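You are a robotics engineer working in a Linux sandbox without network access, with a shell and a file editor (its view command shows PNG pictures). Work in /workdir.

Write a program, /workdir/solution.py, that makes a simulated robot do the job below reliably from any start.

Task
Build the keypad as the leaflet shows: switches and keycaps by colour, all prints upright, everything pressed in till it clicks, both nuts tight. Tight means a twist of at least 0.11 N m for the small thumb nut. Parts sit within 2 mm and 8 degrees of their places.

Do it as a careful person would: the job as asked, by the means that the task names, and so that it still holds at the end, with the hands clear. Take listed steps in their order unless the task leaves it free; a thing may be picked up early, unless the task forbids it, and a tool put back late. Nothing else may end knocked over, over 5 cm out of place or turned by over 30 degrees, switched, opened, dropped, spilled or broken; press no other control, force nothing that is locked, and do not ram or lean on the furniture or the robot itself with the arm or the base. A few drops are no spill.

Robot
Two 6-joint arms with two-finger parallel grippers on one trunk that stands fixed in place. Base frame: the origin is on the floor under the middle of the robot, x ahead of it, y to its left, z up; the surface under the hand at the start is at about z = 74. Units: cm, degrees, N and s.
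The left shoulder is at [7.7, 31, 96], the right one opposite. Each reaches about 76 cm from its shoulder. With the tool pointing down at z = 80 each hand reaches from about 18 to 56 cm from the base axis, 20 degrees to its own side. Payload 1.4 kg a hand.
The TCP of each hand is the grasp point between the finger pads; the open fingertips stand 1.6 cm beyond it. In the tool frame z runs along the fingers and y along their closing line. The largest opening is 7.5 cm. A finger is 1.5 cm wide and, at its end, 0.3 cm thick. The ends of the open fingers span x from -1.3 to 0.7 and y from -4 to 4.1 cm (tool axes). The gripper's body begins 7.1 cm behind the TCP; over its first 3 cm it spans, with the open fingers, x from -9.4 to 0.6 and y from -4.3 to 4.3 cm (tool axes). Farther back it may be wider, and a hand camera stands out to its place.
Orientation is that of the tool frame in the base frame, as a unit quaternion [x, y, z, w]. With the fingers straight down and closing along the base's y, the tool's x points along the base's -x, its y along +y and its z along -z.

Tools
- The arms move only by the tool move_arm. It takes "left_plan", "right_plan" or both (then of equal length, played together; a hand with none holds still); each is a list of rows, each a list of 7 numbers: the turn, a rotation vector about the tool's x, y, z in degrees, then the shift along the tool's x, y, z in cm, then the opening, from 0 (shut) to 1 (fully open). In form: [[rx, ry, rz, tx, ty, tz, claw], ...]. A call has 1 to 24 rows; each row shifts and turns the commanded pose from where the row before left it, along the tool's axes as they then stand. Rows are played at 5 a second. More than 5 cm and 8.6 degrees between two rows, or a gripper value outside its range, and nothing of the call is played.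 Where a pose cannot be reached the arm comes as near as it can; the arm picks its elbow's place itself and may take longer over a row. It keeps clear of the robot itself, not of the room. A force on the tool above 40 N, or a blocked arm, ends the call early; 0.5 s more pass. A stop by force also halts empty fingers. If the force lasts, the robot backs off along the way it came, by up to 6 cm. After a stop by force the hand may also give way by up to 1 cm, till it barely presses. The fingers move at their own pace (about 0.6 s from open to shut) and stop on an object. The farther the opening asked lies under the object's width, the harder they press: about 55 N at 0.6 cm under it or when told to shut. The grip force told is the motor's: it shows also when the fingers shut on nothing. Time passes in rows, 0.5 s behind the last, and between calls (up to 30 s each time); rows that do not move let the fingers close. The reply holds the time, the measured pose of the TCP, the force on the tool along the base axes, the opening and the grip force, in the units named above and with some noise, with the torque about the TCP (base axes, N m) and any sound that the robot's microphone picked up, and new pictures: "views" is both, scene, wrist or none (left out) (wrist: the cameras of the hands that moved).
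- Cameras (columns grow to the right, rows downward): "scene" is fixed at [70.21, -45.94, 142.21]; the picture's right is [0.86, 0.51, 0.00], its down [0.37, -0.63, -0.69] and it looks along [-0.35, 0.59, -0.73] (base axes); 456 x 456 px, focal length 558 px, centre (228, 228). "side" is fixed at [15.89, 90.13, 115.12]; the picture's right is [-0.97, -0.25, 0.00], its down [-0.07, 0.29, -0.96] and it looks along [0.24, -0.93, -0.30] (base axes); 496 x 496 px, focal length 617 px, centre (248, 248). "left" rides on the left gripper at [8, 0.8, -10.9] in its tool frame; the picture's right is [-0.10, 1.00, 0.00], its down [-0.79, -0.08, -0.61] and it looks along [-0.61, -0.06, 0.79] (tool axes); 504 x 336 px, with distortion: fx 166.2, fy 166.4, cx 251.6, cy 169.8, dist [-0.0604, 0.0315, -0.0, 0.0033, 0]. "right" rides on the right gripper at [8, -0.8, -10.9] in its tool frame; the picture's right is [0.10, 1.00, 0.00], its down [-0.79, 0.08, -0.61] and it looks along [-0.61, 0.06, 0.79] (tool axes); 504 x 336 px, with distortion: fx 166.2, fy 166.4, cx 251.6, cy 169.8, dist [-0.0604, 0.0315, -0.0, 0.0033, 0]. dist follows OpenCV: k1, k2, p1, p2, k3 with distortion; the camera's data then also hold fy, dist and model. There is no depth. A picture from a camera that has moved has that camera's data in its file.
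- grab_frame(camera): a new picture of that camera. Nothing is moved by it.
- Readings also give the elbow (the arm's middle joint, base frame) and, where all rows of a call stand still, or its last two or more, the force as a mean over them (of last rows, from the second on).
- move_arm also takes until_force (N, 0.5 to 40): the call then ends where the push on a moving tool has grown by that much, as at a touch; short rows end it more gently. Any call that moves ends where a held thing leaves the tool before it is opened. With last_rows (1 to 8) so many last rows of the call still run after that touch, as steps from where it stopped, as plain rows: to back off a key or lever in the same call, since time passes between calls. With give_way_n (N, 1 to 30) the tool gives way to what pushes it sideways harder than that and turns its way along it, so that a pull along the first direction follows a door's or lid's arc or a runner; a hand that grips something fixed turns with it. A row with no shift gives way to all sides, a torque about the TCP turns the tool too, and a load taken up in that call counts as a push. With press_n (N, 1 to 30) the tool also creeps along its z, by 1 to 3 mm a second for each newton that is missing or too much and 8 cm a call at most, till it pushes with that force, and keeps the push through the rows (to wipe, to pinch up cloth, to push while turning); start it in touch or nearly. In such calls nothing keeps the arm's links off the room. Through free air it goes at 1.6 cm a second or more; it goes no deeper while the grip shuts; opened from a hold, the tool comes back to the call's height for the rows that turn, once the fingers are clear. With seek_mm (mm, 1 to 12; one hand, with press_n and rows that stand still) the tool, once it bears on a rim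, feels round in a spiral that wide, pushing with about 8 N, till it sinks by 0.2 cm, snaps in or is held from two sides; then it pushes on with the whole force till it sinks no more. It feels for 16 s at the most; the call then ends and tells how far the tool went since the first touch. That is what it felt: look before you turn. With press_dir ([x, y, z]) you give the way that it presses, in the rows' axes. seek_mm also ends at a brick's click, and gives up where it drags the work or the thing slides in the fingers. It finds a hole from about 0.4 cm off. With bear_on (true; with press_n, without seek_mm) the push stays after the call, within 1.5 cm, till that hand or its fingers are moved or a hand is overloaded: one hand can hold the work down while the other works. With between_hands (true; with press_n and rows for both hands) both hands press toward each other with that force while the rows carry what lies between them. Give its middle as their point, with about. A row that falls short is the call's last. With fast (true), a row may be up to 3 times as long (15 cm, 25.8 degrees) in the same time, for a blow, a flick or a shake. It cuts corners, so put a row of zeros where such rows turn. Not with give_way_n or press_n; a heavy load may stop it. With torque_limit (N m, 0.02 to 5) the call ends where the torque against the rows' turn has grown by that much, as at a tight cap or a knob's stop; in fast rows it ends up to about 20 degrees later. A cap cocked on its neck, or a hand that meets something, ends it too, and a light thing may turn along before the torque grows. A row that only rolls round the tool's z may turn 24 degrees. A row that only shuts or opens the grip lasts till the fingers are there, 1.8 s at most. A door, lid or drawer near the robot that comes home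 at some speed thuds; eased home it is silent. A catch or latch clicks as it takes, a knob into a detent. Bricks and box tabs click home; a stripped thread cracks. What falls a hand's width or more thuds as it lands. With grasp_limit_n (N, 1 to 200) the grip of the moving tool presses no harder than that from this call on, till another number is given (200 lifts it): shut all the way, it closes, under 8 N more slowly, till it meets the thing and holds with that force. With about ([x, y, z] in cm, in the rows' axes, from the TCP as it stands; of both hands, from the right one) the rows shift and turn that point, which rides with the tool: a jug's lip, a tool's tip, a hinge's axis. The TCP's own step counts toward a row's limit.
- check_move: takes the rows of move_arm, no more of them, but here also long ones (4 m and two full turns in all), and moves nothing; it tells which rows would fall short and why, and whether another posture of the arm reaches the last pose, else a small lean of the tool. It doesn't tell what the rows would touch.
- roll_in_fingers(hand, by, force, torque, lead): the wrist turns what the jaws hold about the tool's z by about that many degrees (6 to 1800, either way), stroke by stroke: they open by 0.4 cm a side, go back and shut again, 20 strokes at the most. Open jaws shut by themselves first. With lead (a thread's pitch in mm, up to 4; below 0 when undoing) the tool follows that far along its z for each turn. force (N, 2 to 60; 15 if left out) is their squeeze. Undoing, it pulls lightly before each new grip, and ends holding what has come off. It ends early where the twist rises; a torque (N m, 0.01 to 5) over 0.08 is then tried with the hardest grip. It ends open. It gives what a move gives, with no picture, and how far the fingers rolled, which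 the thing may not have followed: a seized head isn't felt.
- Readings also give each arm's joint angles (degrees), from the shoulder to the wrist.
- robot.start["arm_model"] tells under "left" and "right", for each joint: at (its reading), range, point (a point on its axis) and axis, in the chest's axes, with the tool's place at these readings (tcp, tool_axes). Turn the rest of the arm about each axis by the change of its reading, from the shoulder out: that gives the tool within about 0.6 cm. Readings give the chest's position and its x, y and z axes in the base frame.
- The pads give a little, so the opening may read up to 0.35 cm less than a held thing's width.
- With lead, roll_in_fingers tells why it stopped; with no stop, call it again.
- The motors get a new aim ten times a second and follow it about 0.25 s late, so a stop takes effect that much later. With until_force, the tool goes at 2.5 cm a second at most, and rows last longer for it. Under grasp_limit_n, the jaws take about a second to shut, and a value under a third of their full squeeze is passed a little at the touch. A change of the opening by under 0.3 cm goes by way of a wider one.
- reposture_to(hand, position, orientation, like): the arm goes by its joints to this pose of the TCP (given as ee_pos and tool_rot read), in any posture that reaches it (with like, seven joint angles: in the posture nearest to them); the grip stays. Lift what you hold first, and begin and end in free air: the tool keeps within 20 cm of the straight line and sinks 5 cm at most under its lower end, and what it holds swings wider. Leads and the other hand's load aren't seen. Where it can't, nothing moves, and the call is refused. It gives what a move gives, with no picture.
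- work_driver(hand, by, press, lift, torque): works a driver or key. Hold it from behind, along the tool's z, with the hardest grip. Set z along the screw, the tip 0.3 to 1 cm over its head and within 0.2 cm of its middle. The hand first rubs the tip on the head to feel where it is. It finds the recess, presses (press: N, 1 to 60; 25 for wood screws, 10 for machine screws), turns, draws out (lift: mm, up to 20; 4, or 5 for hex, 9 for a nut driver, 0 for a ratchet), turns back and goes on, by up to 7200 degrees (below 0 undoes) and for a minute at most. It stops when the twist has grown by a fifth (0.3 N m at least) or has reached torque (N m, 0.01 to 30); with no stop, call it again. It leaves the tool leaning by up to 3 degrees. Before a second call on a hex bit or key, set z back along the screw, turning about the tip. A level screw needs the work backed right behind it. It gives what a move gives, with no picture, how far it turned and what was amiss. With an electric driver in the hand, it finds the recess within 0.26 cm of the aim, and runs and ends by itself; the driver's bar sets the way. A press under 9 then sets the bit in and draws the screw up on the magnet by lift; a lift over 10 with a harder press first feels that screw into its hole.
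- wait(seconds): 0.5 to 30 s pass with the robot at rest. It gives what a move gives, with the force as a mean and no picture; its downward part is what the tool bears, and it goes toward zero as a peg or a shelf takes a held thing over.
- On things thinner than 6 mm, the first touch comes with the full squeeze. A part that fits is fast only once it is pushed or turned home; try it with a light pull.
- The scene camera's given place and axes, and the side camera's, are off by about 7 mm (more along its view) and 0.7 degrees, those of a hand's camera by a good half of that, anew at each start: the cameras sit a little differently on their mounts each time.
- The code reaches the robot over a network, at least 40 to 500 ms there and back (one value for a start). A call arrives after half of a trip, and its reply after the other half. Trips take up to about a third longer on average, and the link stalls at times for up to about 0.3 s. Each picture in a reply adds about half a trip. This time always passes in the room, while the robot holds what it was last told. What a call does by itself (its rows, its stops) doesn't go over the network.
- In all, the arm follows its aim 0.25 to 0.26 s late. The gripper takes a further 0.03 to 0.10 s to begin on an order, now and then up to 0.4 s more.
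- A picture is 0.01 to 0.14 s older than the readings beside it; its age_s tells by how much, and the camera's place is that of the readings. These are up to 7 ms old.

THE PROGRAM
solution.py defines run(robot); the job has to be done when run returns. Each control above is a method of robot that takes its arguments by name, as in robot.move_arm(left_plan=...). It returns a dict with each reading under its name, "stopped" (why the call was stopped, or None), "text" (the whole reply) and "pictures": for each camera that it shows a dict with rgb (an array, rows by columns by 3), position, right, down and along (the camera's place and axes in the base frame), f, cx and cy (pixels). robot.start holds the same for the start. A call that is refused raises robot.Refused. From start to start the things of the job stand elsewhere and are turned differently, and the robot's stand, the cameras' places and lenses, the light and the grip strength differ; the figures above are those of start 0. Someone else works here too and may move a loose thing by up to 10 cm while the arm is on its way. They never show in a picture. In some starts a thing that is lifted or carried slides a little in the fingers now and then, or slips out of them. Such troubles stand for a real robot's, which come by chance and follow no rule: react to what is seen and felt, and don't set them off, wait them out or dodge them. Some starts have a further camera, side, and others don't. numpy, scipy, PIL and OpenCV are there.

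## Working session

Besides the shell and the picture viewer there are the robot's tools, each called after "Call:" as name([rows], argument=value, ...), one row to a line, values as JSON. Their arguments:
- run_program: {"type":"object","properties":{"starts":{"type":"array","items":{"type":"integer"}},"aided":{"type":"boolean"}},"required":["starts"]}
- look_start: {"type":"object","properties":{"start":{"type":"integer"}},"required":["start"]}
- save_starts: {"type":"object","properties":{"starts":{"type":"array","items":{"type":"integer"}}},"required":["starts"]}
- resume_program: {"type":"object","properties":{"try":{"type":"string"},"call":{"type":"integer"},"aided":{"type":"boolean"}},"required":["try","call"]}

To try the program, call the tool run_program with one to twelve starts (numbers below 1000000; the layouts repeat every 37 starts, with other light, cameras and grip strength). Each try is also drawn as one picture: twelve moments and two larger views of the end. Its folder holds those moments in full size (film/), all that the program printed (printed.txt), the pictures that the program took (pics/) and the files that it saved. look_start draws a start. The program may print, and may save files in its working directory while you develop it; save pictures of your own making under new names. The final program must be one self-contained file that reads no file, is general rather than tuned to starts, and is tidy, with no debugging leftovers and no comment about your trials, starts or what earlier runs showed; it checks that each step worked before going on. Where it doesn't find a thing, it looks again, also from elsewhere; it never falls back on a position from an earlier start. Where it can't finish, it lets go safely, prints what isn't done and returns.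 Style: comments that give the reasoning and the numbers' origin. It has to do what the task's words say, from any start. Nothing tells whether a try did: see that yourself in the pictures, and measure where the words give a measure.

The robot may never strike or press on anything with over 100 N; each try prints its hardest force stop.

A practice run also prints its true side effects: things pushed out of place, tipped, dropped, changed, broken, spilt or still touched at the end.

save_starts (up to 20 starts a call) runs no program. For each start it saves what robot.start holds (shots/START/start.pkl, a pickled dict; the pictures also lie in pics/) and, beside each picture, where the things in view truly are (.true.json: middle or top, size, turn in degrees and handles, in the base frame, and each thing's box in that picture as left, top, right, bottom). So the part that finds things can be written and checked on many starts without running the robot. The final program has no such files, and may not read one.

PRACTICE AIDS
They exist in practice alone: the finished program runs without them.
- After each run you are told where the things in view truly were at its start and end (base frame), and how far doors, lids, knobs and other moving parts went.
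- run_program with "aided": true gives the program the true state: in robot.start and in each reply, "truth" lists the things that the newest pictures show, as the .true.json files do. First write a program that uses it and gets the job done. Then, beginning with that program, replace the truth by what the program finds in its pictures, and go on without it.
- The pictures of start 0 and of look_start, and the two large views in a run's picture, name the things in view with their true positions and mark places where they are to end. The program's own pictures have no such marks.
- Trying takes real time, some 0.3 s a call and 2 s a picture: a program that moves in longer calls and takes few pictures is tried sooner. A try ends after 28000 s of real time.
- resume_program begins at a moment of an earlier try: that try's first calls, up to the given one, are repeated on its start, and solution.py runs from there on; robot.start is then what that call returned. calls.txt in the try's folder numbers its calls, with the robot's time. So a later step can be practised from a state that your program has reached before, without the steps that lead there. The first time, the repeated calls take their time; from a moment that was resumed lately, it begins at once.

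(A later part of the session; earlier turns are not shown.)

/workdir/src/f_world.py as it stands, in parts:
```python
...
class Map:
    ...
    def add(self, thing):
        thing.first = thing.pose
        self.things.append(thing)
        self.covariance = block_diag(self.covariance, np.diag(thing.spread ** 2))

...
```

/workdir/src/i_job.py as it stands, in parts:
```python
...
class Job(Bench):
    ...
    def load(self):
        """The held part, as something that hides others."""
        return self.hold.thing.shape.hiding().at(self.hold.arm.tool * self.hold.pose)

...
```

```bash
cd /workdir; for s in 14 28 17 19 22 24 47 53 71 74; do echo "== $s"; grep -E "TRUTH.*(nut|plate|circuit)|  stopped|  twist" runs/025_start$s/log.txt | sed 's/small thumb //; s/the torque grew by the amount asked/TQ/; s/\[n .*//' | cut -c1-130 | tr '\n' ';' | sed 's/  TRUTH//g; s/base [^;]*//g'; echo; done; cat exp/p9.py; ls runs/018*; cat runs/018*/log.txt 2>/dev/null | cut -c1-200 | head -80
```

```text
== 14
 [('keypad circuit board', [0.0, 0.0], 1.8, 0, 0)] ; [('switch plate', [0.1, 0.0], 2.0, 0, 0)] ; [('nut', [-7.4, -1.5], 2.9, -23, 0)] ;  stopped 2016 stopped in row 7 (left hand): TQ; the commanded pose is now the measured one T [-0.03, -0.02, -0.01]  ;  twist stopped in row 4 (left hand): TQ; the commanded pose is now the measured one T [0.02, -0.1, -0.07] at 14.96 ; [('nut', [-7.4, -1.5], 2.4, -78, 0)] ; [('nut', [7.4, -1.5], 2.9, 98, 0)] ;  stopped 2016 stopped in row 5 (right hand): TQ; the commanded pose is now the measured one T [0.02, 0.06, -0.02]  ;  twist stopped in row 4 (right hand): TQ; the commanded pose is now the measured one T [-0.09, 0.04, -0.04] at 14.97 ; [('nut', [7.5, -1.5], 2.4, 45, 0)] ;
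== 28
 [('keypad circuit board', [0.0, 0.0], 1.8, 0, 0)] ; [('switch plate', [0.0, 0.0], 2.0, 0, 0)] ; [('nut', [-7.4, -1.5], 2.9, 55, 0)] ;  stopped 2088 stopped in row 20 (left hand): TQ; the commanded pose is now the measured one T [0.01, 0.05, -0.02]  ;  twist stopped in row 4 (left hand): TQ; the commanded pose is now the measured one T [-0.06, 0.0, -0.04] at 14.32 ; [('nut', [-7.4, -1.4], 2.4, 21, 0)] ; [('nut', [7.4, -1.4], 2.9, -160, 0)] ;  stopped 2088 stopped in row 24 (left hand): TQ; the commanded pose is now the measured one T [0.08, -0.1, 0.01]  ;  twist stopped in row 4 (left hand): TQ; the commanded pose is now the measured one T [0.07, 0.23, 0.0] at 14.04 ; [('nut', [7.4, -1.5], 2.4, 166, 0)] ;
== 17
 [('keypad circuit board', [-0.1, -0.1], 1.8, 0, 0)] ; [('switch plate', [0.0, -0.1], 2.0, 0, 0)] ; [('nut', [-7.5, -1.5], 2.9, 81, 0)] ;  stopped 2088 stopped in row 22 (left hand): TQ; the commanded pose is now the measured one T [0.05, -0.01, -0.04]  ;  twist stopped in row 4 (left hand): TQ; the commanded pose is now the measured one T [-0.06, 0.12, 0.01] at 15.19 ; [('nut', [-7.5, -1.5], 2.4, 43, 0)] ; [('nut', [7.3, -1.6], 2.9, -32, 0)] ;  stopped 2088 stopped in row 23 (left hand): TQ; the commanded pose is now the measured one T [0.03, -0.11, 0.05]  ;  twist None T [-0.02, -0.01, 0.07] at -3.60 ; [('nut', [7.5, -1.5], 2.4, -70, 0)] ;  stopped 2088 stopped in row 3 (left hand): TQ; the commanded pose is now the measured one T [0.09, -0.04, -0.1]  ;  twist stopped in row 4 (left hand): TQ; the commanded pose is now the measured one T [0.01, 0.02, -0.02] at -0.98 ; [('nut', [7.5, -1.5], 2.4, -72, 0)] ;
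== 19
 [('keypad circuit board', [0.0, 0.0], 1.8, 0, 0)] ; [('switch plate', [0.0, 0.0], 2.0, 0, 0)] ; [('nut', [-7.3, -1.6], 2.9, -114, 0)] ;  stopped 2088 stopped in row 16 (right hand): TQ; the commanded pose is now the measured one T [0.1, -0.09, -0.01]  ;  twist stopped in row 9 (right hand): TQ; the commanded pose is now the measured one T [-0.03, 0.02, -0.03] at 5.06 ; [('nut', [-7.3, -1.6], 2.4, -156, 0)] ; [('nut', [7.4, -1.6], 2.9, -53, 0)] ;  stopped 2200 stopped in row 12 (left hand): TQ; the commanded pose is now the measured one T [-0.03, 0.14, -0.02]  ;  twist stopped in row 5 (left hand): TQ; the commanded pose is now the measured one T [0.13, 0.14, 0.07] at -4.91 ; [('nut', [7.4, -1.5], 2.4, -113, 0)] ;
== 22
 [('keypad circuit board', [-0.1, 0.0], 1.8, 0, 0)] ; [('switch plate', [0.0, 0.0], 2.0, 0, 0)] ; [('nut', [-7.4, -1.6], 2.9, -86, 0)] ;  stopped 2088 stopped in row 15 (left hand): TQ; the commanded pose is now the measured one T [-0.02, 0.01, -0.03]  ;  twist stopped in row 4 (left hand): TQ; the commanded pose is now the measured one T [-0.15, 0.12, 0.0] at 14.74 ; [('nut', [-7.4, -1.5], 2.4, -126, 0)] ; [('nut', [7.4, -1.5], 2.9, 74, 0)] ;
== 24
 [('keypad circuit board', [0.1, -0.1], 1.8, 0, 0)] ; [('switch plate', [0.0, 0.0], 2.0, 0, 0)] ; [('nut', [-7.4, -1.5], 2.9, -149, 0)] ;  stopped 2016 stopped in row 8 (left hand): TQ; the commanded pose is now the measured one T [0.11, 0.19, 0.01]  ;  twist stopped in row 4 (left hand): TQ; the commanded pose is now the measured one T [0.11, 0.14, -0.05] at 15.10 ; [('nut', [-7.5, -1.5], 2.4, 152, 0)] ; [('nut', [7.4, -1.4], 2.9, -12, 0)] ;  stopped 2088 stopped in row 23 (right hand): TQ; the commanded pose is now the measured one T [-0.05, -0.04, -0.05]  ;  twist stopped in row 6 (right hand): TQ; the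 commanded pose is now the measured one T [-0.09, 0.03, 0.0] at 8.74 ; [('nut', [7.4, -1.4], 2.4, -47, 0)] ;
== 47
 [('keypad circuit board', [0.0, 0.0], 1.8, 0, 0)] ; [('switch plate', [0.0, 0.0], 2.0, 0, 0)] ; [('nut', [-7.4, -1.5], 2.9, -67, 0)] ;  stopped 2088 stopped in row 20 (left hand): TQ; the commanded pose is now the measured one T [-0.01, -0.04, -0.01]  ;  twist stopped in row 4 (left hand): TQ; the commanded pose is now the measured one T [-0.03, 0.02, -0.01] at 14.53 ; [('nut', [-7.4, -1.5], 2.4, -100, 0)] ; [('nut', [7.4, -1.5], 2.9, -110, 0)] ;  stopped 2016 stopped in row 24 (right hand): TQ; the commanded pose is now the measured one T [0.01, -0.1, -0.02]  ;  twist stopped in row 4 (right hand): TQ; the commanded pose is now the measured one T [-0.06, 0.04, -0.02] at 14.94 ; [('nut', [7.4, -1.5], 2.4, -147, 0)] ;
== 53
 [('keypad circuit board', [-0.0, -0.1], 1.8, 0, 0)] ; [('switch plate', [-0.1, -0.1], 2.0, 0, 0)] ; [('nut', [-7.4, -1.6], 2.9, 58, 0)] ;  stopped 2088 stopped in row 24 (left hand): TQ; the commanded pose is now the measured one T [0.09, -0.08, -0.06]  ;  twist stopped in row 8 (left hand): TQ; the commanded pose is now the measured one T [0.08, -0.04, -0.05] at 6.25 ; [('nut', [-7.3, -1.5], 2.4, 22, 0)] ; [('nut', [7.4, -1.5], 2.9, -9, 0)] ;  stopped 2088 stopped in row 21 (right hand): TQ; the commanded pose is now the measured one T [0.08, 0.0, -0.02]  ;  twist stopped in row 5 (right hand): TQ; the commanded pose is now the measured one T [0.31, 0.01, -0.03] at 12.63 ; [('nut', [7.4, -1.5], 2.4, -42, 0)] ;
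== 71
 [('keypad circuit board', [0.0, 0.1], 1.8, 0, 0)] ; [('switch plate', [-0.1, 0.0], 2.0, 0, 0)] ; [('nut', [-7.4, -1.4], 2.9, -139, 0)] ;  stopped 2160 stopped in row 8 (right hand): TQ; the commanded pose is now the measured one T [0.12, -0.2, -0.05]  ;  twist stopped in row 5 (right hand): TQ; the commanded pose is now the measured one T [0.04, -0.07, 0.0] at -5.00 ; [('nut', [-7.4, -1.4], 2.4, -172, 0)] ; [('nut', [7.4, -1.5], 2.9, 7, 0)] ;  stopped 2016 stopped in row 18 (left hand): TQ; the commanded pose is now the measured one T [-0.1, -0.12, -0.07]  ;  twist stopped in row 4 (left hand): TQ; the commanded pose is now the measured one T [0.0, 0.12, -0.05] at 14.73 ; [('nut', [7.3, -1.6], 2.4, -31, 0)] ;
== 74
 [('keypad circuit board', [0.0, 0.0], 1.8, 0, 0)] ; [('switch plate', [0.1, -0.0], 2.0, 0, 0)] ; [('nut', [-7.4, -1.5], 2.9, -137, 0)] ;  stopped 2016 stopped in row 20 (left hand): TQ; the commanded pose is now the measured one T [-0.16, -0.01, 0.01]  ;  twist stopped in row 4 (left hand): TQ; the commanded pose is now the measured one T [-0.02, 0.23, -0.02] at 15.34 ; [('nut', [-7.4, -1.5], 2.4, -175, 0)] ; [('nut', [7.4, -1.5], 2.9, -118, 0)] ;  stopped 2088 stopped in row 23 (right hand): TQ; the commanded pose is now the measured one T [0.1, -0.09, -0.04]  ;  twist stopped in row 4 (right hand): TQ; the commanded pose is now the measured one T [-0.03, 0.0, -0.01] at 14.78 ; [('nut', [7.4, -1.6], 2.4, -156, 0)] ;
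def run(robot):
    robot=Counted(robot); arms=setup(robot,15); a=arms['right']; a.claw=2.9/7.5
    a.shift([0,0,3],rest=1); resync(a)
    def tr():
        robot.grab_frame(camera='scene'); n=min((t for t in robot.truth if 'nut' in t['name']),key=lambda t:norm(np.array(t['centre'])-[39.4,-9.6,77])); B=robot.truth[0]
        say('      nut',n['centre'],n['yaw'],n['tilt'],n['foot_top_z'],'base',B['centre'],B['yaw']); return n,B
    def st(tag): say('   ',tag,'t',a.reply['time_s'],'stop',a.reply['stopped'],'miss',rt(a,S,a.tool.minus(P(h))),'lag',a.lag,'w',a.opening,'F',a.force,'T',a.reply['right_torque'],[l for l in a.reply['text'].split('\n') if not l.startswith(('left','right','time','chest','truth','stopped'))])
    n,B=tr(); base=standing(*B['centre'][:2],B['yaw']); b=a.bearing(np.array(n['centre'])); z=76.6
    def P(h): return standing(*S.p[:2],b,z)*Grasp(a,'nut',h,0).tool
    def Q(h,f=0): q=a.solve(P(h))[1]; return q+a.lead(q,f)
    def find(h):
        global S
        a.move(P(h).raised(2.5),rest=1); n,B=tr(); s=a.look(); f=Fit(s,SHAPES['plate'],standing(*B['centre'][:2],B['yaw'],76),[0.004,0.004,0.02,0.3,0.3,0.1],6); keep(s,'nut',[('plate',f.pose)]); S=f.pose*Pose([*STUDS[1],0.45]); say('plate',ps(f.pose),f.share)
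        a.move(P(h).raised(0.8),pace=2); a.shift(P(h).raised(0.8).minus(a.tool)+[0,0,0,0,0,-0.7],pace=1); settle(a,P(h),0.1,3)
        return a.command-Q(h)
    global S
    S=base*Pose([*STUDS[1],2.5]); h=30
    for force in(0,10):
        off=find(h); a.claw=0; a.play([a.command],1,grasp_limit_n=200); a.glide(Q(h,force)+off,2,3); st('gripped')
        for i in range(10):
            h-=0.7 if i<6 else 2.5; a.play([Q(h,force)+off],3); st('twist %.1f'%h)
            if i in(3,5,7,9): tr()
        a.glide(Q(h)+off,2); a.claw=2.9/7.5; a.play([Q(h)+off]); a.shift([0,0,2])
    h=30; off=find(h); a.claw=0; a.play([a.command],1); st('gripped')
    a.play([Q(x)+off for x in np.linspace(h,h-20,21)[1:]],torque_limit=0.2); st('torque_limit'); tr(); a.grip(2.9); a.shift([0,0,2]); resync(a)
    off=find(h); tool_call(a,'roll_in_fingers',by=30,force=30,torque=0.2,lead=0.7); tr(); a.shift([0,0,2]); resync(a)
    h=0; off=find(h); a.claw=0; a.play([a.command],3); st('gripped')
    for i in range(8):
        h+=0.7 if i<6 else 2.5; a.play([Q(h)+off],3); st('undo %.1f'%h)
    tr(); a.grip(2.9); a.shift([0,0,4],rest=1); say('round test',ps(a.read),ps(a.aim))
    for i in range(6): a.call([[0,0,0.04,0.004,0,0,a.claw]]*24)
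    say('round test',ps(a.read),ps(a.aim))
calls.txt
dbg_001_nut.png
dbg_002_nut.png
dbg_003_nut.png
dbg_004_nut.png
dbg_005_nut.png
film
film.png
lag.pkl
log.txt
pics
printed.txt
shots.pkl
solution.py
texts.txt
resync [ 0.01  0.02  0.01 -0.72  0.18 -0.32]
      nut [39.4, -9.6, 77.0] -128.00 0 [76.4, 77.5] base [41.0, -2.2, 75.7] -90.00
      nut [39.4, -9.6, 77.0] -128.00 0 [76.4, 77.5] base [41.0, -2.2, 75.7] -90.00
plate [40.99 -2.21 76.03 yaw -91.1 tilt 0.1] 0.94
  settle  0 [ 0.05 -0.1  -0.15] [-0.02 -0.    0.04]
    gripped t 270.40 stop None miss [ 0.05 -0.02 -0.05 -0.1   0.11  0.15] lag [ 0.    0.47  1.18 -0.63 -0.05  0.54] w 1.45 F [-0.1  0.5  2. ] T [0.0, 0.02, 0.05] []
    twist 29.3 t 271.90 stop None miss [ 0.03 -0.04 -0.05  0.01  0.11  0.69] lag [ 0.01  0.56  1.03 -0.56  0.06  1.1 ] w 1.45 F [-1.   0.1  0.7] T [0.03, 0.02, 0.07] []
    twist 28.6 t 273.40 stop None miss [ 0.05 -0.02 -0.05 -0.1   0.11  1.24] lag [-0.1   0.56  1.03 -0.55 -0.05  1.53] w 1.45 F [ 0.6 -0.1  1.9] T [0.04, 0.09, 0.09] []
    twist 27.9 t 274.90 stop None miss [ 0.03 -0.02 -0.05 -0.09  0.1   1.42] lag [-0.11  0.6   0.94 -0.51 -0.04  1.71] w 1.45 F [ 0.4 -0.8  1.6] T [0.02, 0.13, 0.15] []
    twist 27.2 t 276.40 stop None miss [ 0.03  0.01 -0.05 -0.09 -0.13  1.61] lag [-0.18  0.82  0.59 -0.14 -0.05  1.83] w 1.45 F [ 0.9 -0.9  3.7] T [0.11, 0.18, 0.09] []
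      nut [39.4, -9.6, 77.0] -129.00 0 [76.4, 77.5] base [41.0, -2.2, 75.7] -90.00
    twist 26.5 t 278.10 stop None miss [ 0.03 -0.04 -0.05 -0.08 -0.13  1.54] lag [-0.11  0.83  0.56 -0.12 -0.04  1.83] w 1.45 F [0.6 1.1 2.7] T [-0.01, 0.15, 0.17] []
    twist 25.8 t 279.60 stop None miss [-0.01 -0.04 -0.04 -0.06  0.08  1.42] lag [-0.09  0.7   0.78 -0.42 -0.02  1.73] w 1.45 F [ 0.1 -1.2  0.9] T [0.03, 0.11, 0.14] []
      nut [39.4, -9.6, 77.0] -131.00 0 [76.4, 77.5] base [41.0, -2.2, 75.7] -90.00
    twist 23.3 t 281.30 stop None miss [ 0.01 -0.04 -0.05 -0.05 -0.16  1.72] lag [-0.12  0.9   0.44 -0.03 -0.02  2.  ] w 1.45 F [ 0.1 -0.2  0.6] T [0.03, 0.07, 0.15] []
    twist 20.8 t 282.70 stop None miss [ 0.01 -0.04 -0.05 -0.24 -0.06  1.76] lag [-0.19  0.77  0.63 -0.21 -0.21  1.96] w 1.45 F [1.  0.  0.5] T [0.02, 0.19, 0.19] []
      nut [39.4, -9.6, 77.0] -135.00 0 [76.4, 77.5] base [40.9, -2.2, 75.7] -90.00
    twist 18.3 t 284.70 stop None miss [ 0.04 -0.02 -0.03 -0.2   0.03  1.6 ] lag [-0.19  0.64  0.93 -0.46 -0.16  1.81] w 1.46 F [ 0.7 -0.1  0.6] T [0.0, 0.09, 0.15] []
    twist 15.8 t 286.10 stop None miss [ 0.03 -0.04 -0.05 -0.2  -0.1   2.1 ] lag [-0.22  0.78  0.63 -0.17 -0.16  2.28] w 1.46 F [1.3 0.3 2.7] T [0.07, 0.14, 0.24] []
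      nut [39.4, -9.6, 77.0] -140.00 0 [76.4, 77.5] base [40.9, -2.2, 75.7] -90.00
      nut [39.4, -9.6, 77.0] -140.00 0 [76.4, 77.5] base [40.9, -2.2, 75.7] -90.00
plate [40.92 -2.27 76.18 yaw -91.0 tilt 0.1] 0.92
  settle  2 [ 0.06 -0.31  0.04] [0.06 0.08 0.22]
    gripped t 298.50 stop None miss [-0.07 -0.09 -0.33  0.09  0.19 -0.04] lag [-0.11  2.09  1.85 -3.38 -0.42  0.09] w 1.46 F [-0.2  0.6  9. ] T [-0.11, -0.05, 0.06] []
    twist 15.1 t 299.90 stop None miss [-0.06 -0.08 -0.33  0.09  0.19  0.66] lag [-0.19  2.11  1.82 -3.37 -0.39  0.71] w 1.46 F [-1.3  0.2  8.2] T [-0.07, -0.05, 0.1] []
    twist 14.4 t 301.40 stop None miss [-0.07 -0.07 -0.33  0.1   0.19  1.11] lag [-0.24  2.15  1.75 -3.34 -0.37  1.11] w 1.46 F [-0.8  0.9  8. ] T [-0.03, -0.06, 0.12] []
    twist 13.7 t 302.90 stop None miss [-0.07 -0.07 -0.33  0.1   0.18  1.55] lag [-0.29  2.16  1.71 -3.33 -0.34  1.51] w 1.46 F [-1.   0.1  8.1] T [0.02, -0.07, 0.12] []
    twist 13.0 t 304.40 stop None miss [-0.08 -0.07 -0.33  0.11  0.18  1.68] lag [-0.3   2.17  1.69 -3.32 -0.3   1.63] w 1.46 F [-0.4  0.2  8.7] T [-0.09, 0.03, 0.16] []
      nut [39.4, -9.6, 77.0] -141.00 0 [76.4, 77.5] base [40.9, -2.2, 75.7] -90.00
    twist 12.3 t 306.10 stop None miss [-0.08 -0.07 -0.33  0.12  0.17  1.87] lag [-0.31  2.18  1.67 -3.31 -0.27  1.8 ] w 1.46 F [ 0.2 -0.6  9.2] T [-0.04, 0.11, 0.19] []
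    twist 11.6 t 307.50 stop None miss [-0.07 -0.06 -0.34  0.23  0.15  1.95] lag [-0.29  2.2   1.65 -3.28 -0.12  1.91] w 1.46 F [-1.4 -0.6  8.7] T [-0.04, 0.05, 0.19] []
      nut [39.4, -9.6, 77.0] -142.00 0 [76.4, 77.5] base [40.9, -2.2, 75.7] -90.00
    twist 9.1 t 309.20 stop None miss [-0.07 -0.07 -0.34  0.12  0.03  2.6 ] lag [-0.38  2.31  1.45 -3.09 -0.14  2.47] w 1.46 F [-1.6  0.5  8.6] T [-0.03, -0.01, 0.29] []
    twist 6.6 t 310.70 stop None miss [-0.08 -0.07 -0.33 -0.07  0.05  2.63] lag [-0.47  2.29  1.49 -3.14 -0.23  2.42] w 1.46 F [0.3 0.4 9.4] T [0.04, 0.09, 0.26] []
      nut [39.4, -9.6, 77.0] -146.00 0 [76.4, 77.5] base [40.9, -2.2, 75.7] -90.00
    twist 4.1 t 312.40 stop None miss [-0.08 -0.07 -0.34 -0.04  0.02  2.6 ] lag [-0.46  2.3   1.46 -3.11 -0.11  2.4 ] w 1.46 F [ 0.  -0.6  8.2] T [0.07, -0.06, 0.29] []
    twist 1.6 t 313.90 stop None miss [-0.08 -0.06 -0.34 -0.13  0.03  2.93] lag [-0.53  2.29  1.47 -3.12 -0.09  2.66] w 1.46 F [0.1 0.6 7.7] T [-0.06, 0.18, 0.32] []
      nut [39.4, -9.6, 77.0] -151.00 0 [76.4, 77.5] base [40.9, -2.2, 75.7] -90.00
      nut [39.4, -9.6, 77.0] -151.00 0 [76.4, 77.5] base [40.9, -2.2, 75.7] -90.00
plate [40.87 -2.07 76.13 yaw -90.9 tilt 0.1] 0.92
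  settle  2 [ 0.42 -0.52  0.  ] [0.13 0.11 0.2 ]
    gripped t 325.20 stop None miss [-0.04 -0.11 -0.18 -0.32  0.33 -0.01] lag [ 0.2  -0.58  1.3  -0.35 -0.39  0.19] w 1.45 F [0.7 0.6 0.4] T [-0.01, -0.05, -0.01] []
    torque_limit t 326.60 stop stopped in row 4 (right hand): the torque grew by the amount asked; the commanded pose is now the measured one miss [-0.05 -0.15 -0.18 -0.54  0.22 -0.68] lag [0. 0. 0. 0
      nut [39.4, -9.6, 77.0] -151.00 0 [76.4, 77.5] base [40.9, -2.2, 75.7] -91.00
resync [ 0.    0.01  0.   -0.09  0.07  0.02]
      nut [39.4, -9.6, 77.0] -151.00 0 [76.4, 77.5] base [40.9, -2.2, 75.7] -91.00
plate [40.94 -2.28 76.09 yaw -91.1 tilt 0.1] 0.95
  settle  2 [ 0.05 -0.1   0.01] [-0.01  0.    0.22]
  roll_in_fingers {'by': 30, 'force': 30, 'torque': 0.2, 'lead': 0.7} n 83 t 353.80 stop the twist at the wrist rose to the torque asked for [39.43 -9.51 78.22 yaw -132.9 tilt 179.7] q [ 32.11  48.02 
      nut [39.4, -9.6, 77.0] -152.00 0 [76.4, 77.5] base [40.9, -2.2, 75.7] -91.00
resync [-0.    0.   -0.01 -0.1  -0.07 -0.05]
      nut [39.4, -9.6, 77.0] -152.00 0 [76.4, 77.5] base [40.9, -2.2, 75.7] -91.00
plate [40.89 -2.25 76.08 yaw -91.1 tilt 0.1] 0.88
  settle  0 [-0.05  0.03 -0.11] [0.02 0.02 0.01]
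    gripped t 367.00 stop None miss [-0.05 -0.02 -0.04 -0.19  0.   -0.01] lag [-0.24  0.2   0.73 -0.05 -0.62  0.18] w 1.46 F [1.5 1.2 1.7] T [0.03, -0.01, 0.08] ['stops so far: 1, the hardest at 40 N'
    undo 0.7 t 368.50 stop None miss [-0.08 -0.03 -0.04 -0.05  0.08 -0.59] lag [-0.12  0.17  0.76 -0.13 -0.48 -0.28] w 1.46 F [-1.  -0.6  1.5] T [0.03, -0.05, -0.04] ['stops so far: 1, the hardest at 
    undo 1.4 t 370.00 stop None miss [-0.05 -0.02 -0.05 -0.11 -0.13 -1.07] lag [-0.1   0.32  0.52  0.19 -0.54 -0.75] w 1.46 F [1.4 1.5 2.6] T [-0.09, -0.04, -0.05] ['stops so far: 1, the hardest at 40
    undo 2.1 t 371.50 stop None miss [-0.07 -0.   -0.05  0.02 -0.05 -1.41] lag [-0.04  0.27  0.58  0.09 -0.4  -1.03] w 1.46 F [-0.5  1.   1.9] T [-0.26, -0.04, -0.07] ['stops so far: 1, the hardest at
    undo 2.8 t 372.90 stop None miss [-0.06  0.02 -0.05  0.1  -0.18 -1.61] lag [-0.03  0.36  0.44  0.26 -0.32 -1.21] w 1.46 F [0.5 1.1 0.9] T [-0.09, -0.07, -0.06] ['stops so far: 1, the hardest at 40
    undo 3.5 t 374.40 stop None miss [-0.04  0.07 -0.04  0.23 -0.09 -1.72] lag [-0.03  0.25  0.65  0.07 -0.19 -1.32] w 1.46 F [1.  1.6 2. ] T [-0.11, -0.03, -0.11] ['stops so far: 1, the hardest at 40
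    undo 4.2 t 375.90 stop None miss [-0.04  0.04 -0.04  0.23 -0.09 -1.95] lag [ 0.04  0.26  0.65  0.07 -0.19 -1.49] w 1.46 F [0.5 0.9 3. ] T [-0.1, 0.08, -0.14] ['stops so far: 1, the hardest at 40 N
    undo 6.7 t 377.40 stop None miss [-0.04  0.1  -0.03  0.3  -0.2  -2.53] lag [ 0.04  0.33  0.54  0.21 -0.12 -2.07] w 1.46 F [0.2 2.  3.8] T [-0.1, 0.03, -0.21] ['stops so far: 1, the hardest at 40 N
    undo 9.2 t 378.80 stop None miss [-0.04  0.07 -0.03  0.4  -0.07 -2.49] lag [ 0.12  0.21  0.75  0.   -0.01 -1.95] w 1.46 F [-0.7  1.8  1.9] T [-0.09, -0.12, -0.17] ['stops so far: 1, the hardest at
      nut [39.4, -9.6, 77.0] -146.00 0 [76.4, 77.5] base [40.9, -2.2, 75.7] -91.00
round test [38.56 -10.41 81.24 yaw -140.7 tilt 175.8] [38.83 -10.12 81.97 yaw -140.6 tilt 176.5]
round test [38.81 -10.04 81.65 yaw -146.1 tilt 176.5] [38.37 -10.47 82.00 yaw -146.3 tilt 176.5]
```

```bash
cd /workdir; cat > /tmp/a.py <<'E'
import pickle,numpy as np,glob
np.set_printoptions(precision=3,suppress=True)
for s in (14,28,81,17,19,22,24,47,53,71,74):
    D=pickle.load(open(f'runs/025_start{s}/dev.pkl','rb'))['shots']
    if s==14: print(D[-1]['truth'][:4])
    rows=set()
    for sh in D:
        if sum(p[0]=='nut' for p in sh['placed'])<2: continue
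        T={t['name']:t for t in sh['truth']}
        if all(k in T for k in('keypad base','keypad circuit board','switch plate')):
            rows.add(tuple(np.r_[T['keypad base']['centre'][:2],T['keypad circuit board']['centre'][:2],T['switch plate']['centre'][:2],T['keypad base']['yaw'],T['keypad circuit board']['yaw'],T['switch plate']['yaw']]))
    R=np.array(list(rows))
    if not len(R): print(s,'none'); continue
    y=np.radians(R[:,6].mean()); M=np.array([[np.cos(y),np.sin(y)],[-np.sin(y),np.cos(y)]])
    print(s,len(R),'board-base',M@(R[:,2:4]-R[:,:2]).mean(0),'plate-base',M@(R[:,4:6]-R[:,:2]).mean(0),'plate-board',M@(R[:,4:6]-R[:,2:4]).mean(0),(R[:,7:]-R[:,6:7]).mean(0))
E
python /tmp/a.py
```

```text
[{'name': 'keypad base', 'centre': [38.8, -9.0, 75.7], 'size': [17.8, 5.6, 3.3], 'yaw': -92.0, 'tilt': 0, 'foot_top_z': [74.0, 77.3]}, {'name': 'keypad circuit board', 'centre': [38.8, -8.9, 76.8], 'size': [16.8, 5.6, 2.1], 'yaw': -92.0, 'tilt': 0, 'foot_top_z': [75.8, 77.9]}, {'name': 'switch plate', 'centre': [38.8, -8.9, 76.2], 'size': [16.8, 5.6, 0.5], 'yaw': -92.0, 'tilt': 0, 'foot_top_z': [76.0, 76.5]}, {'name': 'small thumb nut', 'centre': [37.6, -1.5, 77.0], 'size': [1.6, 1.6, 1.1], 'yaw': -169.0, 'tilt': 0, 'foot_top_z': [76.4, 77.5]}]
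14 4 board-base [-0.027  0.049] plate-base [-0.026  0.024] plate-board [ 0.001 -0.025] [0. 0.]
28 3 board-base [-0.003 -0.067] plate-base [-0.002 -0.033] plate-board [0.002 0.033] [0. 0.]
81 6 board-base [ 0.054 -0.026] plate-base [ 0.054 -0.026] plate-board [0. 0.] [0.167 0.167]
17 3 board-base [-0.033 -0.007] plate-base [ 0.007 -0.033] plate-board [ 0.039 -0.026] [0. 0.]
19 2 board-base [-0.007  0.049] plate-base [0.092 0.064] plate-board [0.099 0.015] [0. 0.]
22 2 board-base [0. 0.] plate-base [0. 0.] plate-board [0. 0.] [-0.5 -0.5]
24 1 board-base [0. 0.] plate-base [-0.1   -0.003] plate-board [-0.1   -0.003] [0. 0.]
47 3 board-base [ 0.033 -0.067] plate-base [-0.    -0.067] plate-board [-0.033  0.   ] [0. 0.]
53 2 board-base [ 0.1   -0.006] plate-base [0. 0.] plate-board [-0.1    0.006] [0. 0.]
71 3 board-base [-0.017 -0.064] plate-base [-0.082 -0.047] plate-board [-0.064  0.017] [0. 0.]
74 1 board-base [-0.022 -0.097] plate-base [-0.022 -0.097] plate-board [0. 0.] [0. 0.]
```

```bash
cd /workdir; awk '/PART blue cap/{c++} c==1' runs/025_start47/log.txt | cut -c1-170 | head -24; echo; awk '/PART green cap/{c++} c==1' runs/025_start47/log.txt | cut -c1-170 | head -34;  echo; awk '/PART green cap/{c++} c==1' runs/025_start22/log.txt | grep -v 'press short\|tap aim'| cut -c1-170 | head -24; echo;  awk '/PART blue cap/{c++} c==1' runs/025_start14/log.txt | cut -c1-170 | head -60
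```

```text
PART blue cap [40.04 2.02 74.01 yaw 20.6 tilt 0.0] votes [ 3.39 18.78  3.41 25.1 ] [n 623 t 1063 real 2274 cpu 57]
  plan blue cap cost 0.00 left 0 0 (0, 0, 0) direct
  identify blue cap -> blue cap 1.04 votes [ 3.58 20.2   3.61 27.22]
  lowered 0 [-0.4  -0.39  0.11] [ 0.13 -0.1   0.04]
  grip 1.72  off [-0.15  0.1  -0.04] F [0.6 0.2 1.2]
  in hand  1.00 1.00 13 [ 0.1  -0.   -0.22] [-0.07  0.   -0.  ]
  pad [47.24 7.57 74.03 yaw -91.3 tilt 0.1] (0.9, 141) slip [-0.11  0.05 -0.16] [-0.06 -0.16 -0.01] [n 635 t 1078 real 2300 cpu 58]
  in hand  1.00 1.00 13 [ 0.25 -0.01 -0.8 ] [ 0.02  0.   -0.  ]
   ref aim [0. 0.] at [-0.01 -0.02 -0.39] F 3.80 
   press short 0.16 F [1.  0.  7.7] heard: snap
  IN blue cap left residual [-0.24 -0.11  0.23] [ 0.24 -0.11 -0.23] [n 640 t 1085 real 2315 cpu 58]
  lowered 0 [-0.16 -0.5  -0.01] [0.29 0.02 0.03]
  lowered 1 [ 0.24  0.4  -0.07] [-0.19  0.07 -0.1 ]
   poke 7 [ 0.01  0.3  -0.14] F [ 0.5 -1.2 11. ] 
   poke 13 [ 0.1   0.42 -0.08] F [ 0.1  0.3 15.4] 
   poke 20 [ 0.16  0.46 -0.  ] F [ 0.   0.9 20. ] 
  TRUTH [('blue keycap', [-4.8, -1.6], 3.1, 0, 0)] base [47.1  8.7] -90
  TROUBLE the blue cap does not click [n 656 t 1104 real 2350 cpu 58]

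PART green cap [60.79 0.47 73.98 yaw 46.6 tilt 0.1] votes [16.65 13.81 16.37 19.01] [n 1397 t 2252 real 5854 cpu 78]
  plan green cap cost 4.42 right 90 39 (0, 0, 0) ('via', '[31.20 6.20 74.00 yaw 0.0 tilt 0.0]', 'left', 0, 0, 0)
  identify green cap -> green cap 1.08 votes [17.27 14.29 17.04 19.9 ]
  lowered 0 [-0.07  0.14  0.11] [ 0.02  0.05 -0.02]
  grip 1.68  off [-0.02  0.03  0.04] F [-0.5  0.3 -0.3]
  in hand  0.89 0.89 16 [ 0.05 -0.11 -0.4 ] [-0.04 -0.03 -0.  ]
  set down [31.31 5.88 74.17 yaw -0.9 tilt 0.4] [n 1412 t 2275 real 5885 cpu 80]

PART green cap [39.40 0.68 74.00 yaw -39.5 tilt 0.0] votes [19.97 13.93 10.71 14.04] [n 576 t 1126 real 2170 cpu 82]
  plan green cap cost 0.00 left 0 0 (0, 0, 0) direct
  identify green cap -> green cap 1.12 votes [21.93 15.28 11.66 15.33]
  lowered 0 [-0.19 -0.39 -0.21] [ 0.03 -0.11  0.05]
  grip 1.72  off [-0.1  -0.06 -0.04] F [0.6 0.  2.9]
  in hand  1.00 1.00 15 [-0.1  -0.01  0.44] [0.07 0.01 0.  ]
  pad [35.51 13.33 74.03 yaw -89.7 tilt 0.1] (0.83, 118) slip [-0.01 -0.19 -0.06] [-0.15 -0.02 -0.04] [n 588 t 1148 real 2207 cpu 84]
  in hand  0.69 0.69 9 [ 0.1  -0.   -0.28] [-0.04 -0.   -0.  ]
   ref aim [0. 0.] at [-0.05  0.   -0.32] F 2.30 
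  IN green cap left residual [ 0.03 -0.08 -0.05] [-0.03 -0.08  0.05] [n 604 t 1175 real 2281 cpu 84]
  lowered 0 [ 0.23  0.24 -0.  ] [-0.09  0.1  -0.04]
   poke 7 [0.11 0.09 0.05] F [-0.3  0.5  5.4] 
   poke 13 [0.21 0.17 0.13] F [ 0.2 -0.1 11.7] 
   poke 20 [0.25 0.19 0.23] F [ 0.4  0.4 17. ] 
  TRUTH [('green keycap', [-2.9, -1.5], 3.1, 0, 0)] base [35.8 12.7] -90
  TROUBLE the green cap does not click [n 619 t 1196 real 2320 cpu 84]

PART blue cap [43.62 -19.05 74.00 yaw -5.6 tilt 0.0] votes [ 2.12 13.15  2.09 19.96] [n 479 t 818 real 1740 cpu 39]
  plan blue cap cost 0.00 right 90 0 (0, 0, 0) direct
  identify blue cap -> blue cap 1.12 votes [ 2.29 14.43  2.28 21.77]
  lowered 0 [-0.07  0.09  0.09] [0.03 0.04 0.09]
  grip 1.73  off [-0.02  0.04 -0.09] F [0.2 0.4 1.4]
  in hand  1.00 1.00 13 [-0.19  0.01  0.57] [-0.12 -0.   -0.  ]
  pad [39.71 -7.37 74.04 yaw -89.7 tilt 0.2] (0.89, 180) slip [-0.03  0.06  0.08] [ 0.03 -0.04  0.03] [n 492 t 834 real 1767 cpu 41]
  in hand  0.77 0.77 10 [-0.17 -0.    0.56] [ 0.01 -0.   -0.  ]
   ref aim [0. 0.] at [-0.02 -0.02 -0.27] F 2.10 
   press short 0.26 F [1.2 0.2 6.8] 
   tap aim [0.05 0.03] at [-0.07 -0.01 -0.08] F 3.80 
   press short 0.26 F [-0.7 -0.1  7.6] 
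   tap aim [0.08 0.03] at [-0.05  0.01 -0.09] F 2.50 
   press short 0.25 F [0.1 0.1 7.5] 
   tap aim [0.1  0.03] at [ 0.02 -0.01 -0.1 ] F 2.80 
   press short 0.26 F [ 0.7 -0.3  8. ] 
   tap aim [0.1  0.08] at [ 0.01 -0.   -0.11] F 4.00 
   press short 0.25 F [-0.7 -0.9  7. ] 
   tap aim [0.1 0.1] at [ 0.01  0.01 -0.11] F 3.40 
   press short 0.25 F [-0.6 -0.4  8.1] 
   tap aim [0.13 0.08] at [-0.04  0.1  -0.09] F 3.40 
   press short 0.27 F [1.3 1.8 6.5] 
   tap aim [ 0.15 -0.02] at [ 0.03  0.01 -0.1 ] F 3.60 
   press short 0.26 F [-0.1  0.6  7.2] 
   tap aim [ 0.1  -0.12] at [ 0.03 -0.01 -0.09] F 3.50 
   press short 0.26 F [-1.3 -0.6  7.5] 
   tap aim [ 0.03 -0.17] at [-0.04  0.06 -0.09] F 3.50 
   press short 0.24 F [-0.8 -0.9  7.5] 
   tap aim [ 0.03 -0.17] at [ 0.07 -0.11 -0.11] F 3.80 
   press short 0.25 F [ 0.  -0.1  7.3] 
   tap aim [0.15 0.1 ] at [ 0.05 -0.07 -0.12] F 4.20 
   press short 0.26 F [-1.  -1.4  6.5] 
   tap aim [0.15 0.1 ] at [ 0.07 -0.07 -0.1 ] F 3.80 
   press short 0.26 F [-0.5 -0.1  7.6] 
  pad [39.74 -7.38 74.04 yaw -90.4 tilt 0.2] (0.8, 151) slip [-0.07 -0.02 -0.05] [ 0.04 -0.07  0.01] [n 526 t 883 real 1919 cpu 41]
  in hand  0.79 0.79 11 [-0.05 -0.    0.05] [-0. -0.  0.]
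  pad [39.72 -7.38 74.04 yaw -89.6 tilt 0.2] (0.87, 175) slip [-0.07  0.06  0.15] [-0.04  0.05  0.03] [n 528 t 886 real 1927 cpu 41]
  in hand  0.93 0.93 13 [-0.14 -0.01  0.27] [ 0.01 -0.01  0.  ]
   ref aim [0.15 0.1 ] at [0.24 0.09 0.09] F 4.20 
   press short 0.25 F [-0.2 -0.2  7. ] 
   tap aim [-0.12 -0.15] at [-0.04 -0.23 -0.06] F 2.80 
   press short 0.25 F [-0.6  0.2  7.8] 
   tap aim [-0.17 -0.08] at [-0.1  -0.2  -0.08] F 3.20 
   press short 0.26 F [0.5 0.  9.2] 
   tap aim [0.08 0.17] at [-0.07  0.1  -0.26] F 2.50 
   press short 0.08 F [0.8 0.1 7.1] 
   tap aim [0.1  0.17] at [ 0.04  0.05 -0.26] F 2.70 
   press short 0.07 F [0.9 0.7 7. ] 
   tap aim [-0.2  -0.02] at [-0.05  0.07 -0.25] F 1.30 
   press short 0.06 F [ 0.5 -0.2  7.4] 
   tap aim [-0.2  -0.05] at [-0.06  0.09 -0.25] F 3.40 
   press short 0.05 F [-0.5 -0.3  6.4] 
   tap aim [-0.2  -0.05] at [-0.26 -0.21 -0.06] F 2.90 
   press short 0.28 F [-0.1 -0.3  7.7] 
   tap aim [0.1 0.2] at [-0.01  0.11 -0.26] F 5.40 
   press short 0.09 F [-1.1  0.6  5.2] 
   tap aim [-0.23 -0.02] at [-0.26 -0.03 -0.07] F 2.30 
   press short -0.01 F [-0.9 -0.1  6. ] heard: snap
  IN blue cap right residual [-0.01  0.12  0.11] [-0.12  0.01 -0.11] [n 553 t 922 real 2026 cpu 42]
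  lowered 0 [-0.11  0.22  0.11] [-0.04 -0.    0.06]
```

```bash
cd /workdir; python tools/taps.py 025 | grep -v " cap" | cut -c1-130 | awk '{k=$2" "$3; print}' | grep -E "board|plate|nut" 
```

```text
 14 board       r lean   8 cam    0 n  2 dz0 -0.03 dz -0.03 in [-0.01  0.00] pad [-0.01 -0.00] [ 0.40 -0.20  0.40]
 17 board       l lean  -0 cam   -0 n  2 dz0 -0.01 dz -0.01 in [-0.06  0.14] pad [-0.06 -0.14] [ 0.20 -0.10  0.50]
 19 board       r lean  -8 cam -180 n  2 dz0 -0.10 dz -0.10 in [ 0.04 -0.00] pad [-0.04 -0.00] [-0.50  0.60  0.10]
 22 board       l lean   8 cam   -0 n  2 dz0 -0.07 dz -0.07 in [-0.10  0.13] pad [-0.09 -0.13] [ 0.30 -0.20  0.10]
 24 board       r lean  16 cam    0 n 13 dz0 0.02 dz 0.04 FAIL [ 0.40 -0.40 -0.00]
 24 board       r lean  15 cam    0 n 13 dz0 0.07 dz 0.03 FAIL [ 0.30 -0.60  0.10]
 24 board       r lean  14 cam    0 n  9 dz0 0.06 dz 0.04 in [-0.05 -0.03] pad [-0.05  0.03] [ 0.70 -0.70  0.00]
 24 board       r lean  -0 cam    0 n  2 dz0 -0.08 dz -0.08 in [0.12 0.05] pad [ 0.12 -0.05] [-0.00 -0.60 -0.20]
 28 board       l lean  -1 cam -180 n  3 dz0 -0.05 dz -0.02 in [0.15 0.01] pad [-0.15  0.01] [-0.20  0.10 -0.10]
 31 board       l lean  -1 cam    0 n 13 dz0 -0.14 dz -0.14 FAIL [0.80 0.10 0.00]
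 31 board       l lean  -1 cam    0 n 13 dz0 -0.12 dz -0.10 FAIL [ 1.00  0.30 -0.00]
 31 board       l lean  -1 cam    0 n 13 dz0 -0.09 dz -0.06 FAIL [0.20 0.30 0.10]
 31 board       l lean  -1 cam    1 n 13 dz0 -0.13 dz -0.11 FAIL [-0.30  0.00 -0.30]
 31 board       l lean  -2 cam    0 n 13 dz0 -0.07 dz -0.07 FAIL [1.30 0.40 0.10]
 31 board       l lean  -0 cam    0 n 13 dz0 -0.18 dz -0.21 FAIL [0.60 0.10 0.10]
 31 board       l lean  -1 cam    0 n 13 dz0 -0.18 dz -0.16 FAIL [ 0.90  0.30 -0.00]
 31 board       l lean  -1 cam    0 n 13 dz0 -0.17 dz -0.17 FAIL [0.70 0.30 0.10]
 31 board       l lean  -1 cam    0 n 13 dz0 -0.16 dz -0.16 FAIL [ 0.80  0.20 -0.00]
 31 board       l lean  -1 cam    0 n 13 dz0 -0.13 dz -0.13 FAIL [ 0.40 -0.10 -0.10]
 31 board       l lean   0 cam   -0 n 13 dz0 -0.21 dz -0.19 FAIL [0.70 0.40 0.00]
 31 board       l lean   0 cam   -0 n 13 dz0 -0.23 dz -0.20 FAIL [ 0.70  0.20 -0.10]
 31 board       l lean   0 cam    0 n 13 dz0 -0.18 dz -0.18 FAIL [1.20 0.30 0.10]
 31 board       l lean   0 cam    0 n  9 dz0 -0.21 dz -0.19 in [0.32 0.04] pad [ 0.32 -0.04] [0.50 0.20 0.10]
 47 board       l lean   0 cam -180 n  2 dz0 -0.10 dz -0.10 in [-0.04 -0.03] pad [ 0.04 -0.03] [-0.10 -0.00  0.00]
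 53 board       r lean -25 cam   -0 n  3 dz0 -0.02 dz 0.00 in [ 0.16 -0.01] pad [0.16 0.01] [ 0.40 -0.20  0.10]
 71 board       l lean  -8 cam    0 n  3 dz0 -0.12 dz -0.10 in [0.00 0.03] pad [ 0.00 -0.03] [ 0.30  0.30 -0.10]
 74 board       l lean   9 cam  180 n  5 dz0 -0.10 dz -0.14 in [0.02 0.04] pad [-0.02  0.04] [-0.10 -0.10 -0.10]
 81 board       r lean -39 cam   -0 n  2 dz0 0.09 dz 0.09 in [0.06 0.15] pad [ 0.06 -0.15] [ 0.50  0.30 -0.10]
 14 nut         l lean   0 cam -180 n 13 dz0 -0.23 dz -0.23 FAIL [-0.50 -0.40  0.10]
 14 nut         l lean   0 cam -180 n  2 dz0 -0.07 dz -0.07 in [0.13 0.01] pad [-0.13  0.01] [-0.10 -0.40 -0.30]
 14 nut         r lean  -8 cam -150 n 13 dz0 -0.37 dz -0.38 FAIL [-0.40  0.00  0.10]
 14 nut         r lean  -8 cam -150 n  5 dz0 0.35 dz 0.34 in [ 0.48 -0.10] pad [-0.37 -0.33] [-0.30  0.30 -0.40]
 17 nut         r lean -24 cam  -30 n  4 dz0 0.02 dz 0.01 in [ 0.07 -0.02] pad [ 0.08 -0.02] [-0.00 -0.10 -0.00]
 17 nut         l lean   0 cam  180 n  2 dz0 -0.07 dz -0.07 in [-0.03 -0.03] pad [ 0.03 -0.03] [-0.60  0.30 -0.40]
 19 nut         r lean -16 cam -180 n  2 dz0 -0.08 dz -0.08 in [ 0.07 -0.16] pad [-0.07 -0.16] [-0.70  0.30 -0.00]
 19 nut         l lean -16 cam   60 n 13 dz0 -0.63 dz -0.68 FAIL [-0.10  0.30 -0.40]
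 19 nut         l lean -16 cam   60 n 13 dz0 -0.62 dz -0.66 FAIL [-0.00  0.20 -0.10]
 19 nut         l lean -16 cam   60 n 13 dz0 -0.17 dz -0.17 FAIL [0.00 0.90 0.20]
 19 nut         l lean -16 cam   60 n 13 dz0 -0.13 dz -0.11 FAIL [0.20 1.20 0.20]
 19 nut         l lean -16 cam   60 n 13 dz0 -0.06 dz -0.06 FAIL [0.20 1.20 0.10]
 19 nut         l lean   0 cam  -30 n  3 dz0 -0.11 dz -0.13 in [-0.07  0.03] pad [-0.08  0.01] [ 1.00 -0.30 -0.20]
 22 nut         l lean   0 cam  180 n  2 dz0 -0.23 dz -0.23 in [-0.05 -0.02] pad [ 0.05 -0.02] [-0.40  0.00 -0.00]
 22 nut         l lean  -0 cam  180 n  2 dz0 -0.09 dz -0.09 in [-0.03 -0.10] pad [ 0.03 -0.10] [-0.40  0.00 -0.20]
 24 nut         l lean   0 cam  180 n  2 dz0 -0.06 dz -0.06 in [0.04 0.01] pad [-0.04  0.01] [-0.20  0.00 -0.00]
 24 nut         r lean   0 cam -120 n  7 dz0 -0.10 dz -0.10 in [-0.07 -0.11] pad [0.13 0.01] [-0.80 -0.50 -0.20]
 28 nut         r lean -24 cam  -60 n  4 dz0 -0.04 dz -0.04 in [ 0.02 -0.07] pad [0.07 0.02] [-0.20 -0.10 -0.20]
 28 nut         l lean   0 cam  -60 n  8 dz0 -0.17 dz -0.20 in [-0.11 -0.04] pad [-0.02  0.12] [ 0.60 -0.40 -0.00]
 47 nut         l lean   0 cam -180 n 10 dz0 -0.12 dz -0.11 in [-0.10  0.02] pad [0.10 0.02] [-0.90 -0.60 -0.00]
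 47 nut         l lean -24 cam -180 n 13 dz0 -0.29 dz -0.31 FAIL [ 0.20 -0.10  0.30]
 47 nut         l lean -24 cam -180 n  2 dz0 0.11 dz 0.11 in [0.17 0.03] pad [-0.17  0.03] [-0.10 -0.30  0.10]
 53 nut         l lean   0 cam  180 n  4 dz0 -0.18 dz -0.18 in [0.01 0.05] pad [-0.01  0.05] [-0.10 -0.10 -0.40]
 53 nut         r lean   0 cam -120 n 13 dz0 -0.13 dz -0.13 FAIL [-0.50 -0.30 -0.00]
 53 nut         r lean   0 cam -120 n  3 dz0 -0.02 dz -0.03 in [ 0.04 -0.02] pad [-0.00 -0.04] [-0.20 -0.10  0.00]
 71 nut         r lean -24 cam  180 n  9 dz0 -0.05 dz -0.07 in [ 0.09 -0.09] pad [-0.09 -0.09] [-0.60 -0.00  0.00]
 71 nut         l lean  -0 cam  -30 n  2 dz0 -0.12 dz -0.12 in [ 0.18 -0.04] pad [ 0.17 -0.06] [0.50 0.20 0.30]
 74 nut         l lean   0 cam -180 n 12 dz0 -0.08 dz -0.08 in [0.15 0.18] pad [-0.14  0.18] [ 0.10  0.10 -0.00]
 74 nut         r lean   0 cam -150 n  3 dz0 -0.34 dz -0.24 in [-0.24  0.00] pad [0.21 0.12] [-0.70 -0.20 -0.10]
 81 nut         l lean -24 cam  -30 n  3 dz0 -0.13 dz -0.15 in [-0.07 -0.06] pad [-0.03  0.08] [-0.10 -0.40 -0.20]
 81 nut         r lean -24 cam   60 n 13 dz0 -0.19 dz 0.03 FAIL [ 0.10 -0.20 -0.10]
 81 nut         r lean -24 cam   60 n 13 dz0 -0.08 dz 0.08 FAIL [-0.20  0.70  0.10]
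 81 nut         r lean -25 cam   60 n 13 dz0 -0.13 dz 0.09 FAIL [-0.10  0.60  0.20]
 81 nut         r lean -25 cam   60 n 13 dz0 -0.12 dz -0.13 FAIL [ 0.50  0.70 -0.10]
 81 nut         l lean  -0 cam  -90 n 10 dz0 -0.08 dz -0.09 in [-0.11 -0.10] pad [0.10 0.11] [ 0.20 -0.40  0.00]
 14 plate       r lean  16 cam   -1 n  2 dz0 -0.03 dz -0.03 in [-0.06  0.03] pad [-0.06 -0.03] [ 0.60 -0.40  0.30]
 17 plate       r lean -16 cam   -0 n  1 dz0 -0.77 dz -0.77 in [-0.06  0.27] pad [-0.05 -0.27] [ 0.20  0.10 -0.00]
 19 plate       r lean -15 cam  180 n  2 dz0 -0.00 dz -0.00 in [-0.02 -0.00] pad [ 0.02 -0.00] [-0.90  0.40  0.10]
 22 plate       r lean -16 cam   -0 n 13 dz0 0.15 dz 0.15 in [ 0.17 -0.09] pad [0.17 0.09] [ 0.40 -0.30 -0.10]
 24 plate       r lean  16 cam    0 n  2 dz0 0.06 dz 0.06 in [-0.07 -0.02] pad [-0.07  0.02] [ 0.50 -0.40 -0.00]
 28 plate       l lean -16 cam -180 n 13 dz0 0.01 dz 0.01 FAIL [-0.70 -0.50  0.10]
 28 plate       l lean -17 cam -180 n  5 dz0 0.04 dz 0.05 in [-0.02  0.09] pad [0.02 0.09] [-0.20 -0.70 -0.00]
 47 plate       l lean   0 cam -180 n  2 dz0 -0.07 dz -0.07 in [ 0.05 -0.11] pad [-0.05 -0.11] [-0.10 -0.10  0.20]
 53 plate       l lean   0 cam -179 n  2 dz0 -0.01 dz -0.01 in [-0.05 -0.04] pad [ 0.05 -0.04] [-0.30 -0.10 -0.10]
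 71 plate       r lean   8 cam   -0 n  3 dz0 0.09 dz 0.07 in [-0.05 -0.06] pad [-0.05  0.06] [ 0.90 -0.50  0.20]
 74 plate       r lean  -9 cam   -0 n  6 dz0 0.03 dz 0.02 in [ 0.14 -0.04] pad [0.15 0.04] [ 0.40 -0.40  0.00]
 81 plate       l lean -32 cam    1 n 12 dz0 0.14 dz 0.12 in [-0.00 -0.12] pad [-0.01  0.12] [ 0.20 -0.20 -0.10]
 81 plate       l lean -16 cam   -0 n  3 dz0 0.04 dz 0.03 in [-0.02  0.02] pad [-0.02 -0.02] [-0.10  0.10 -0.00]
```

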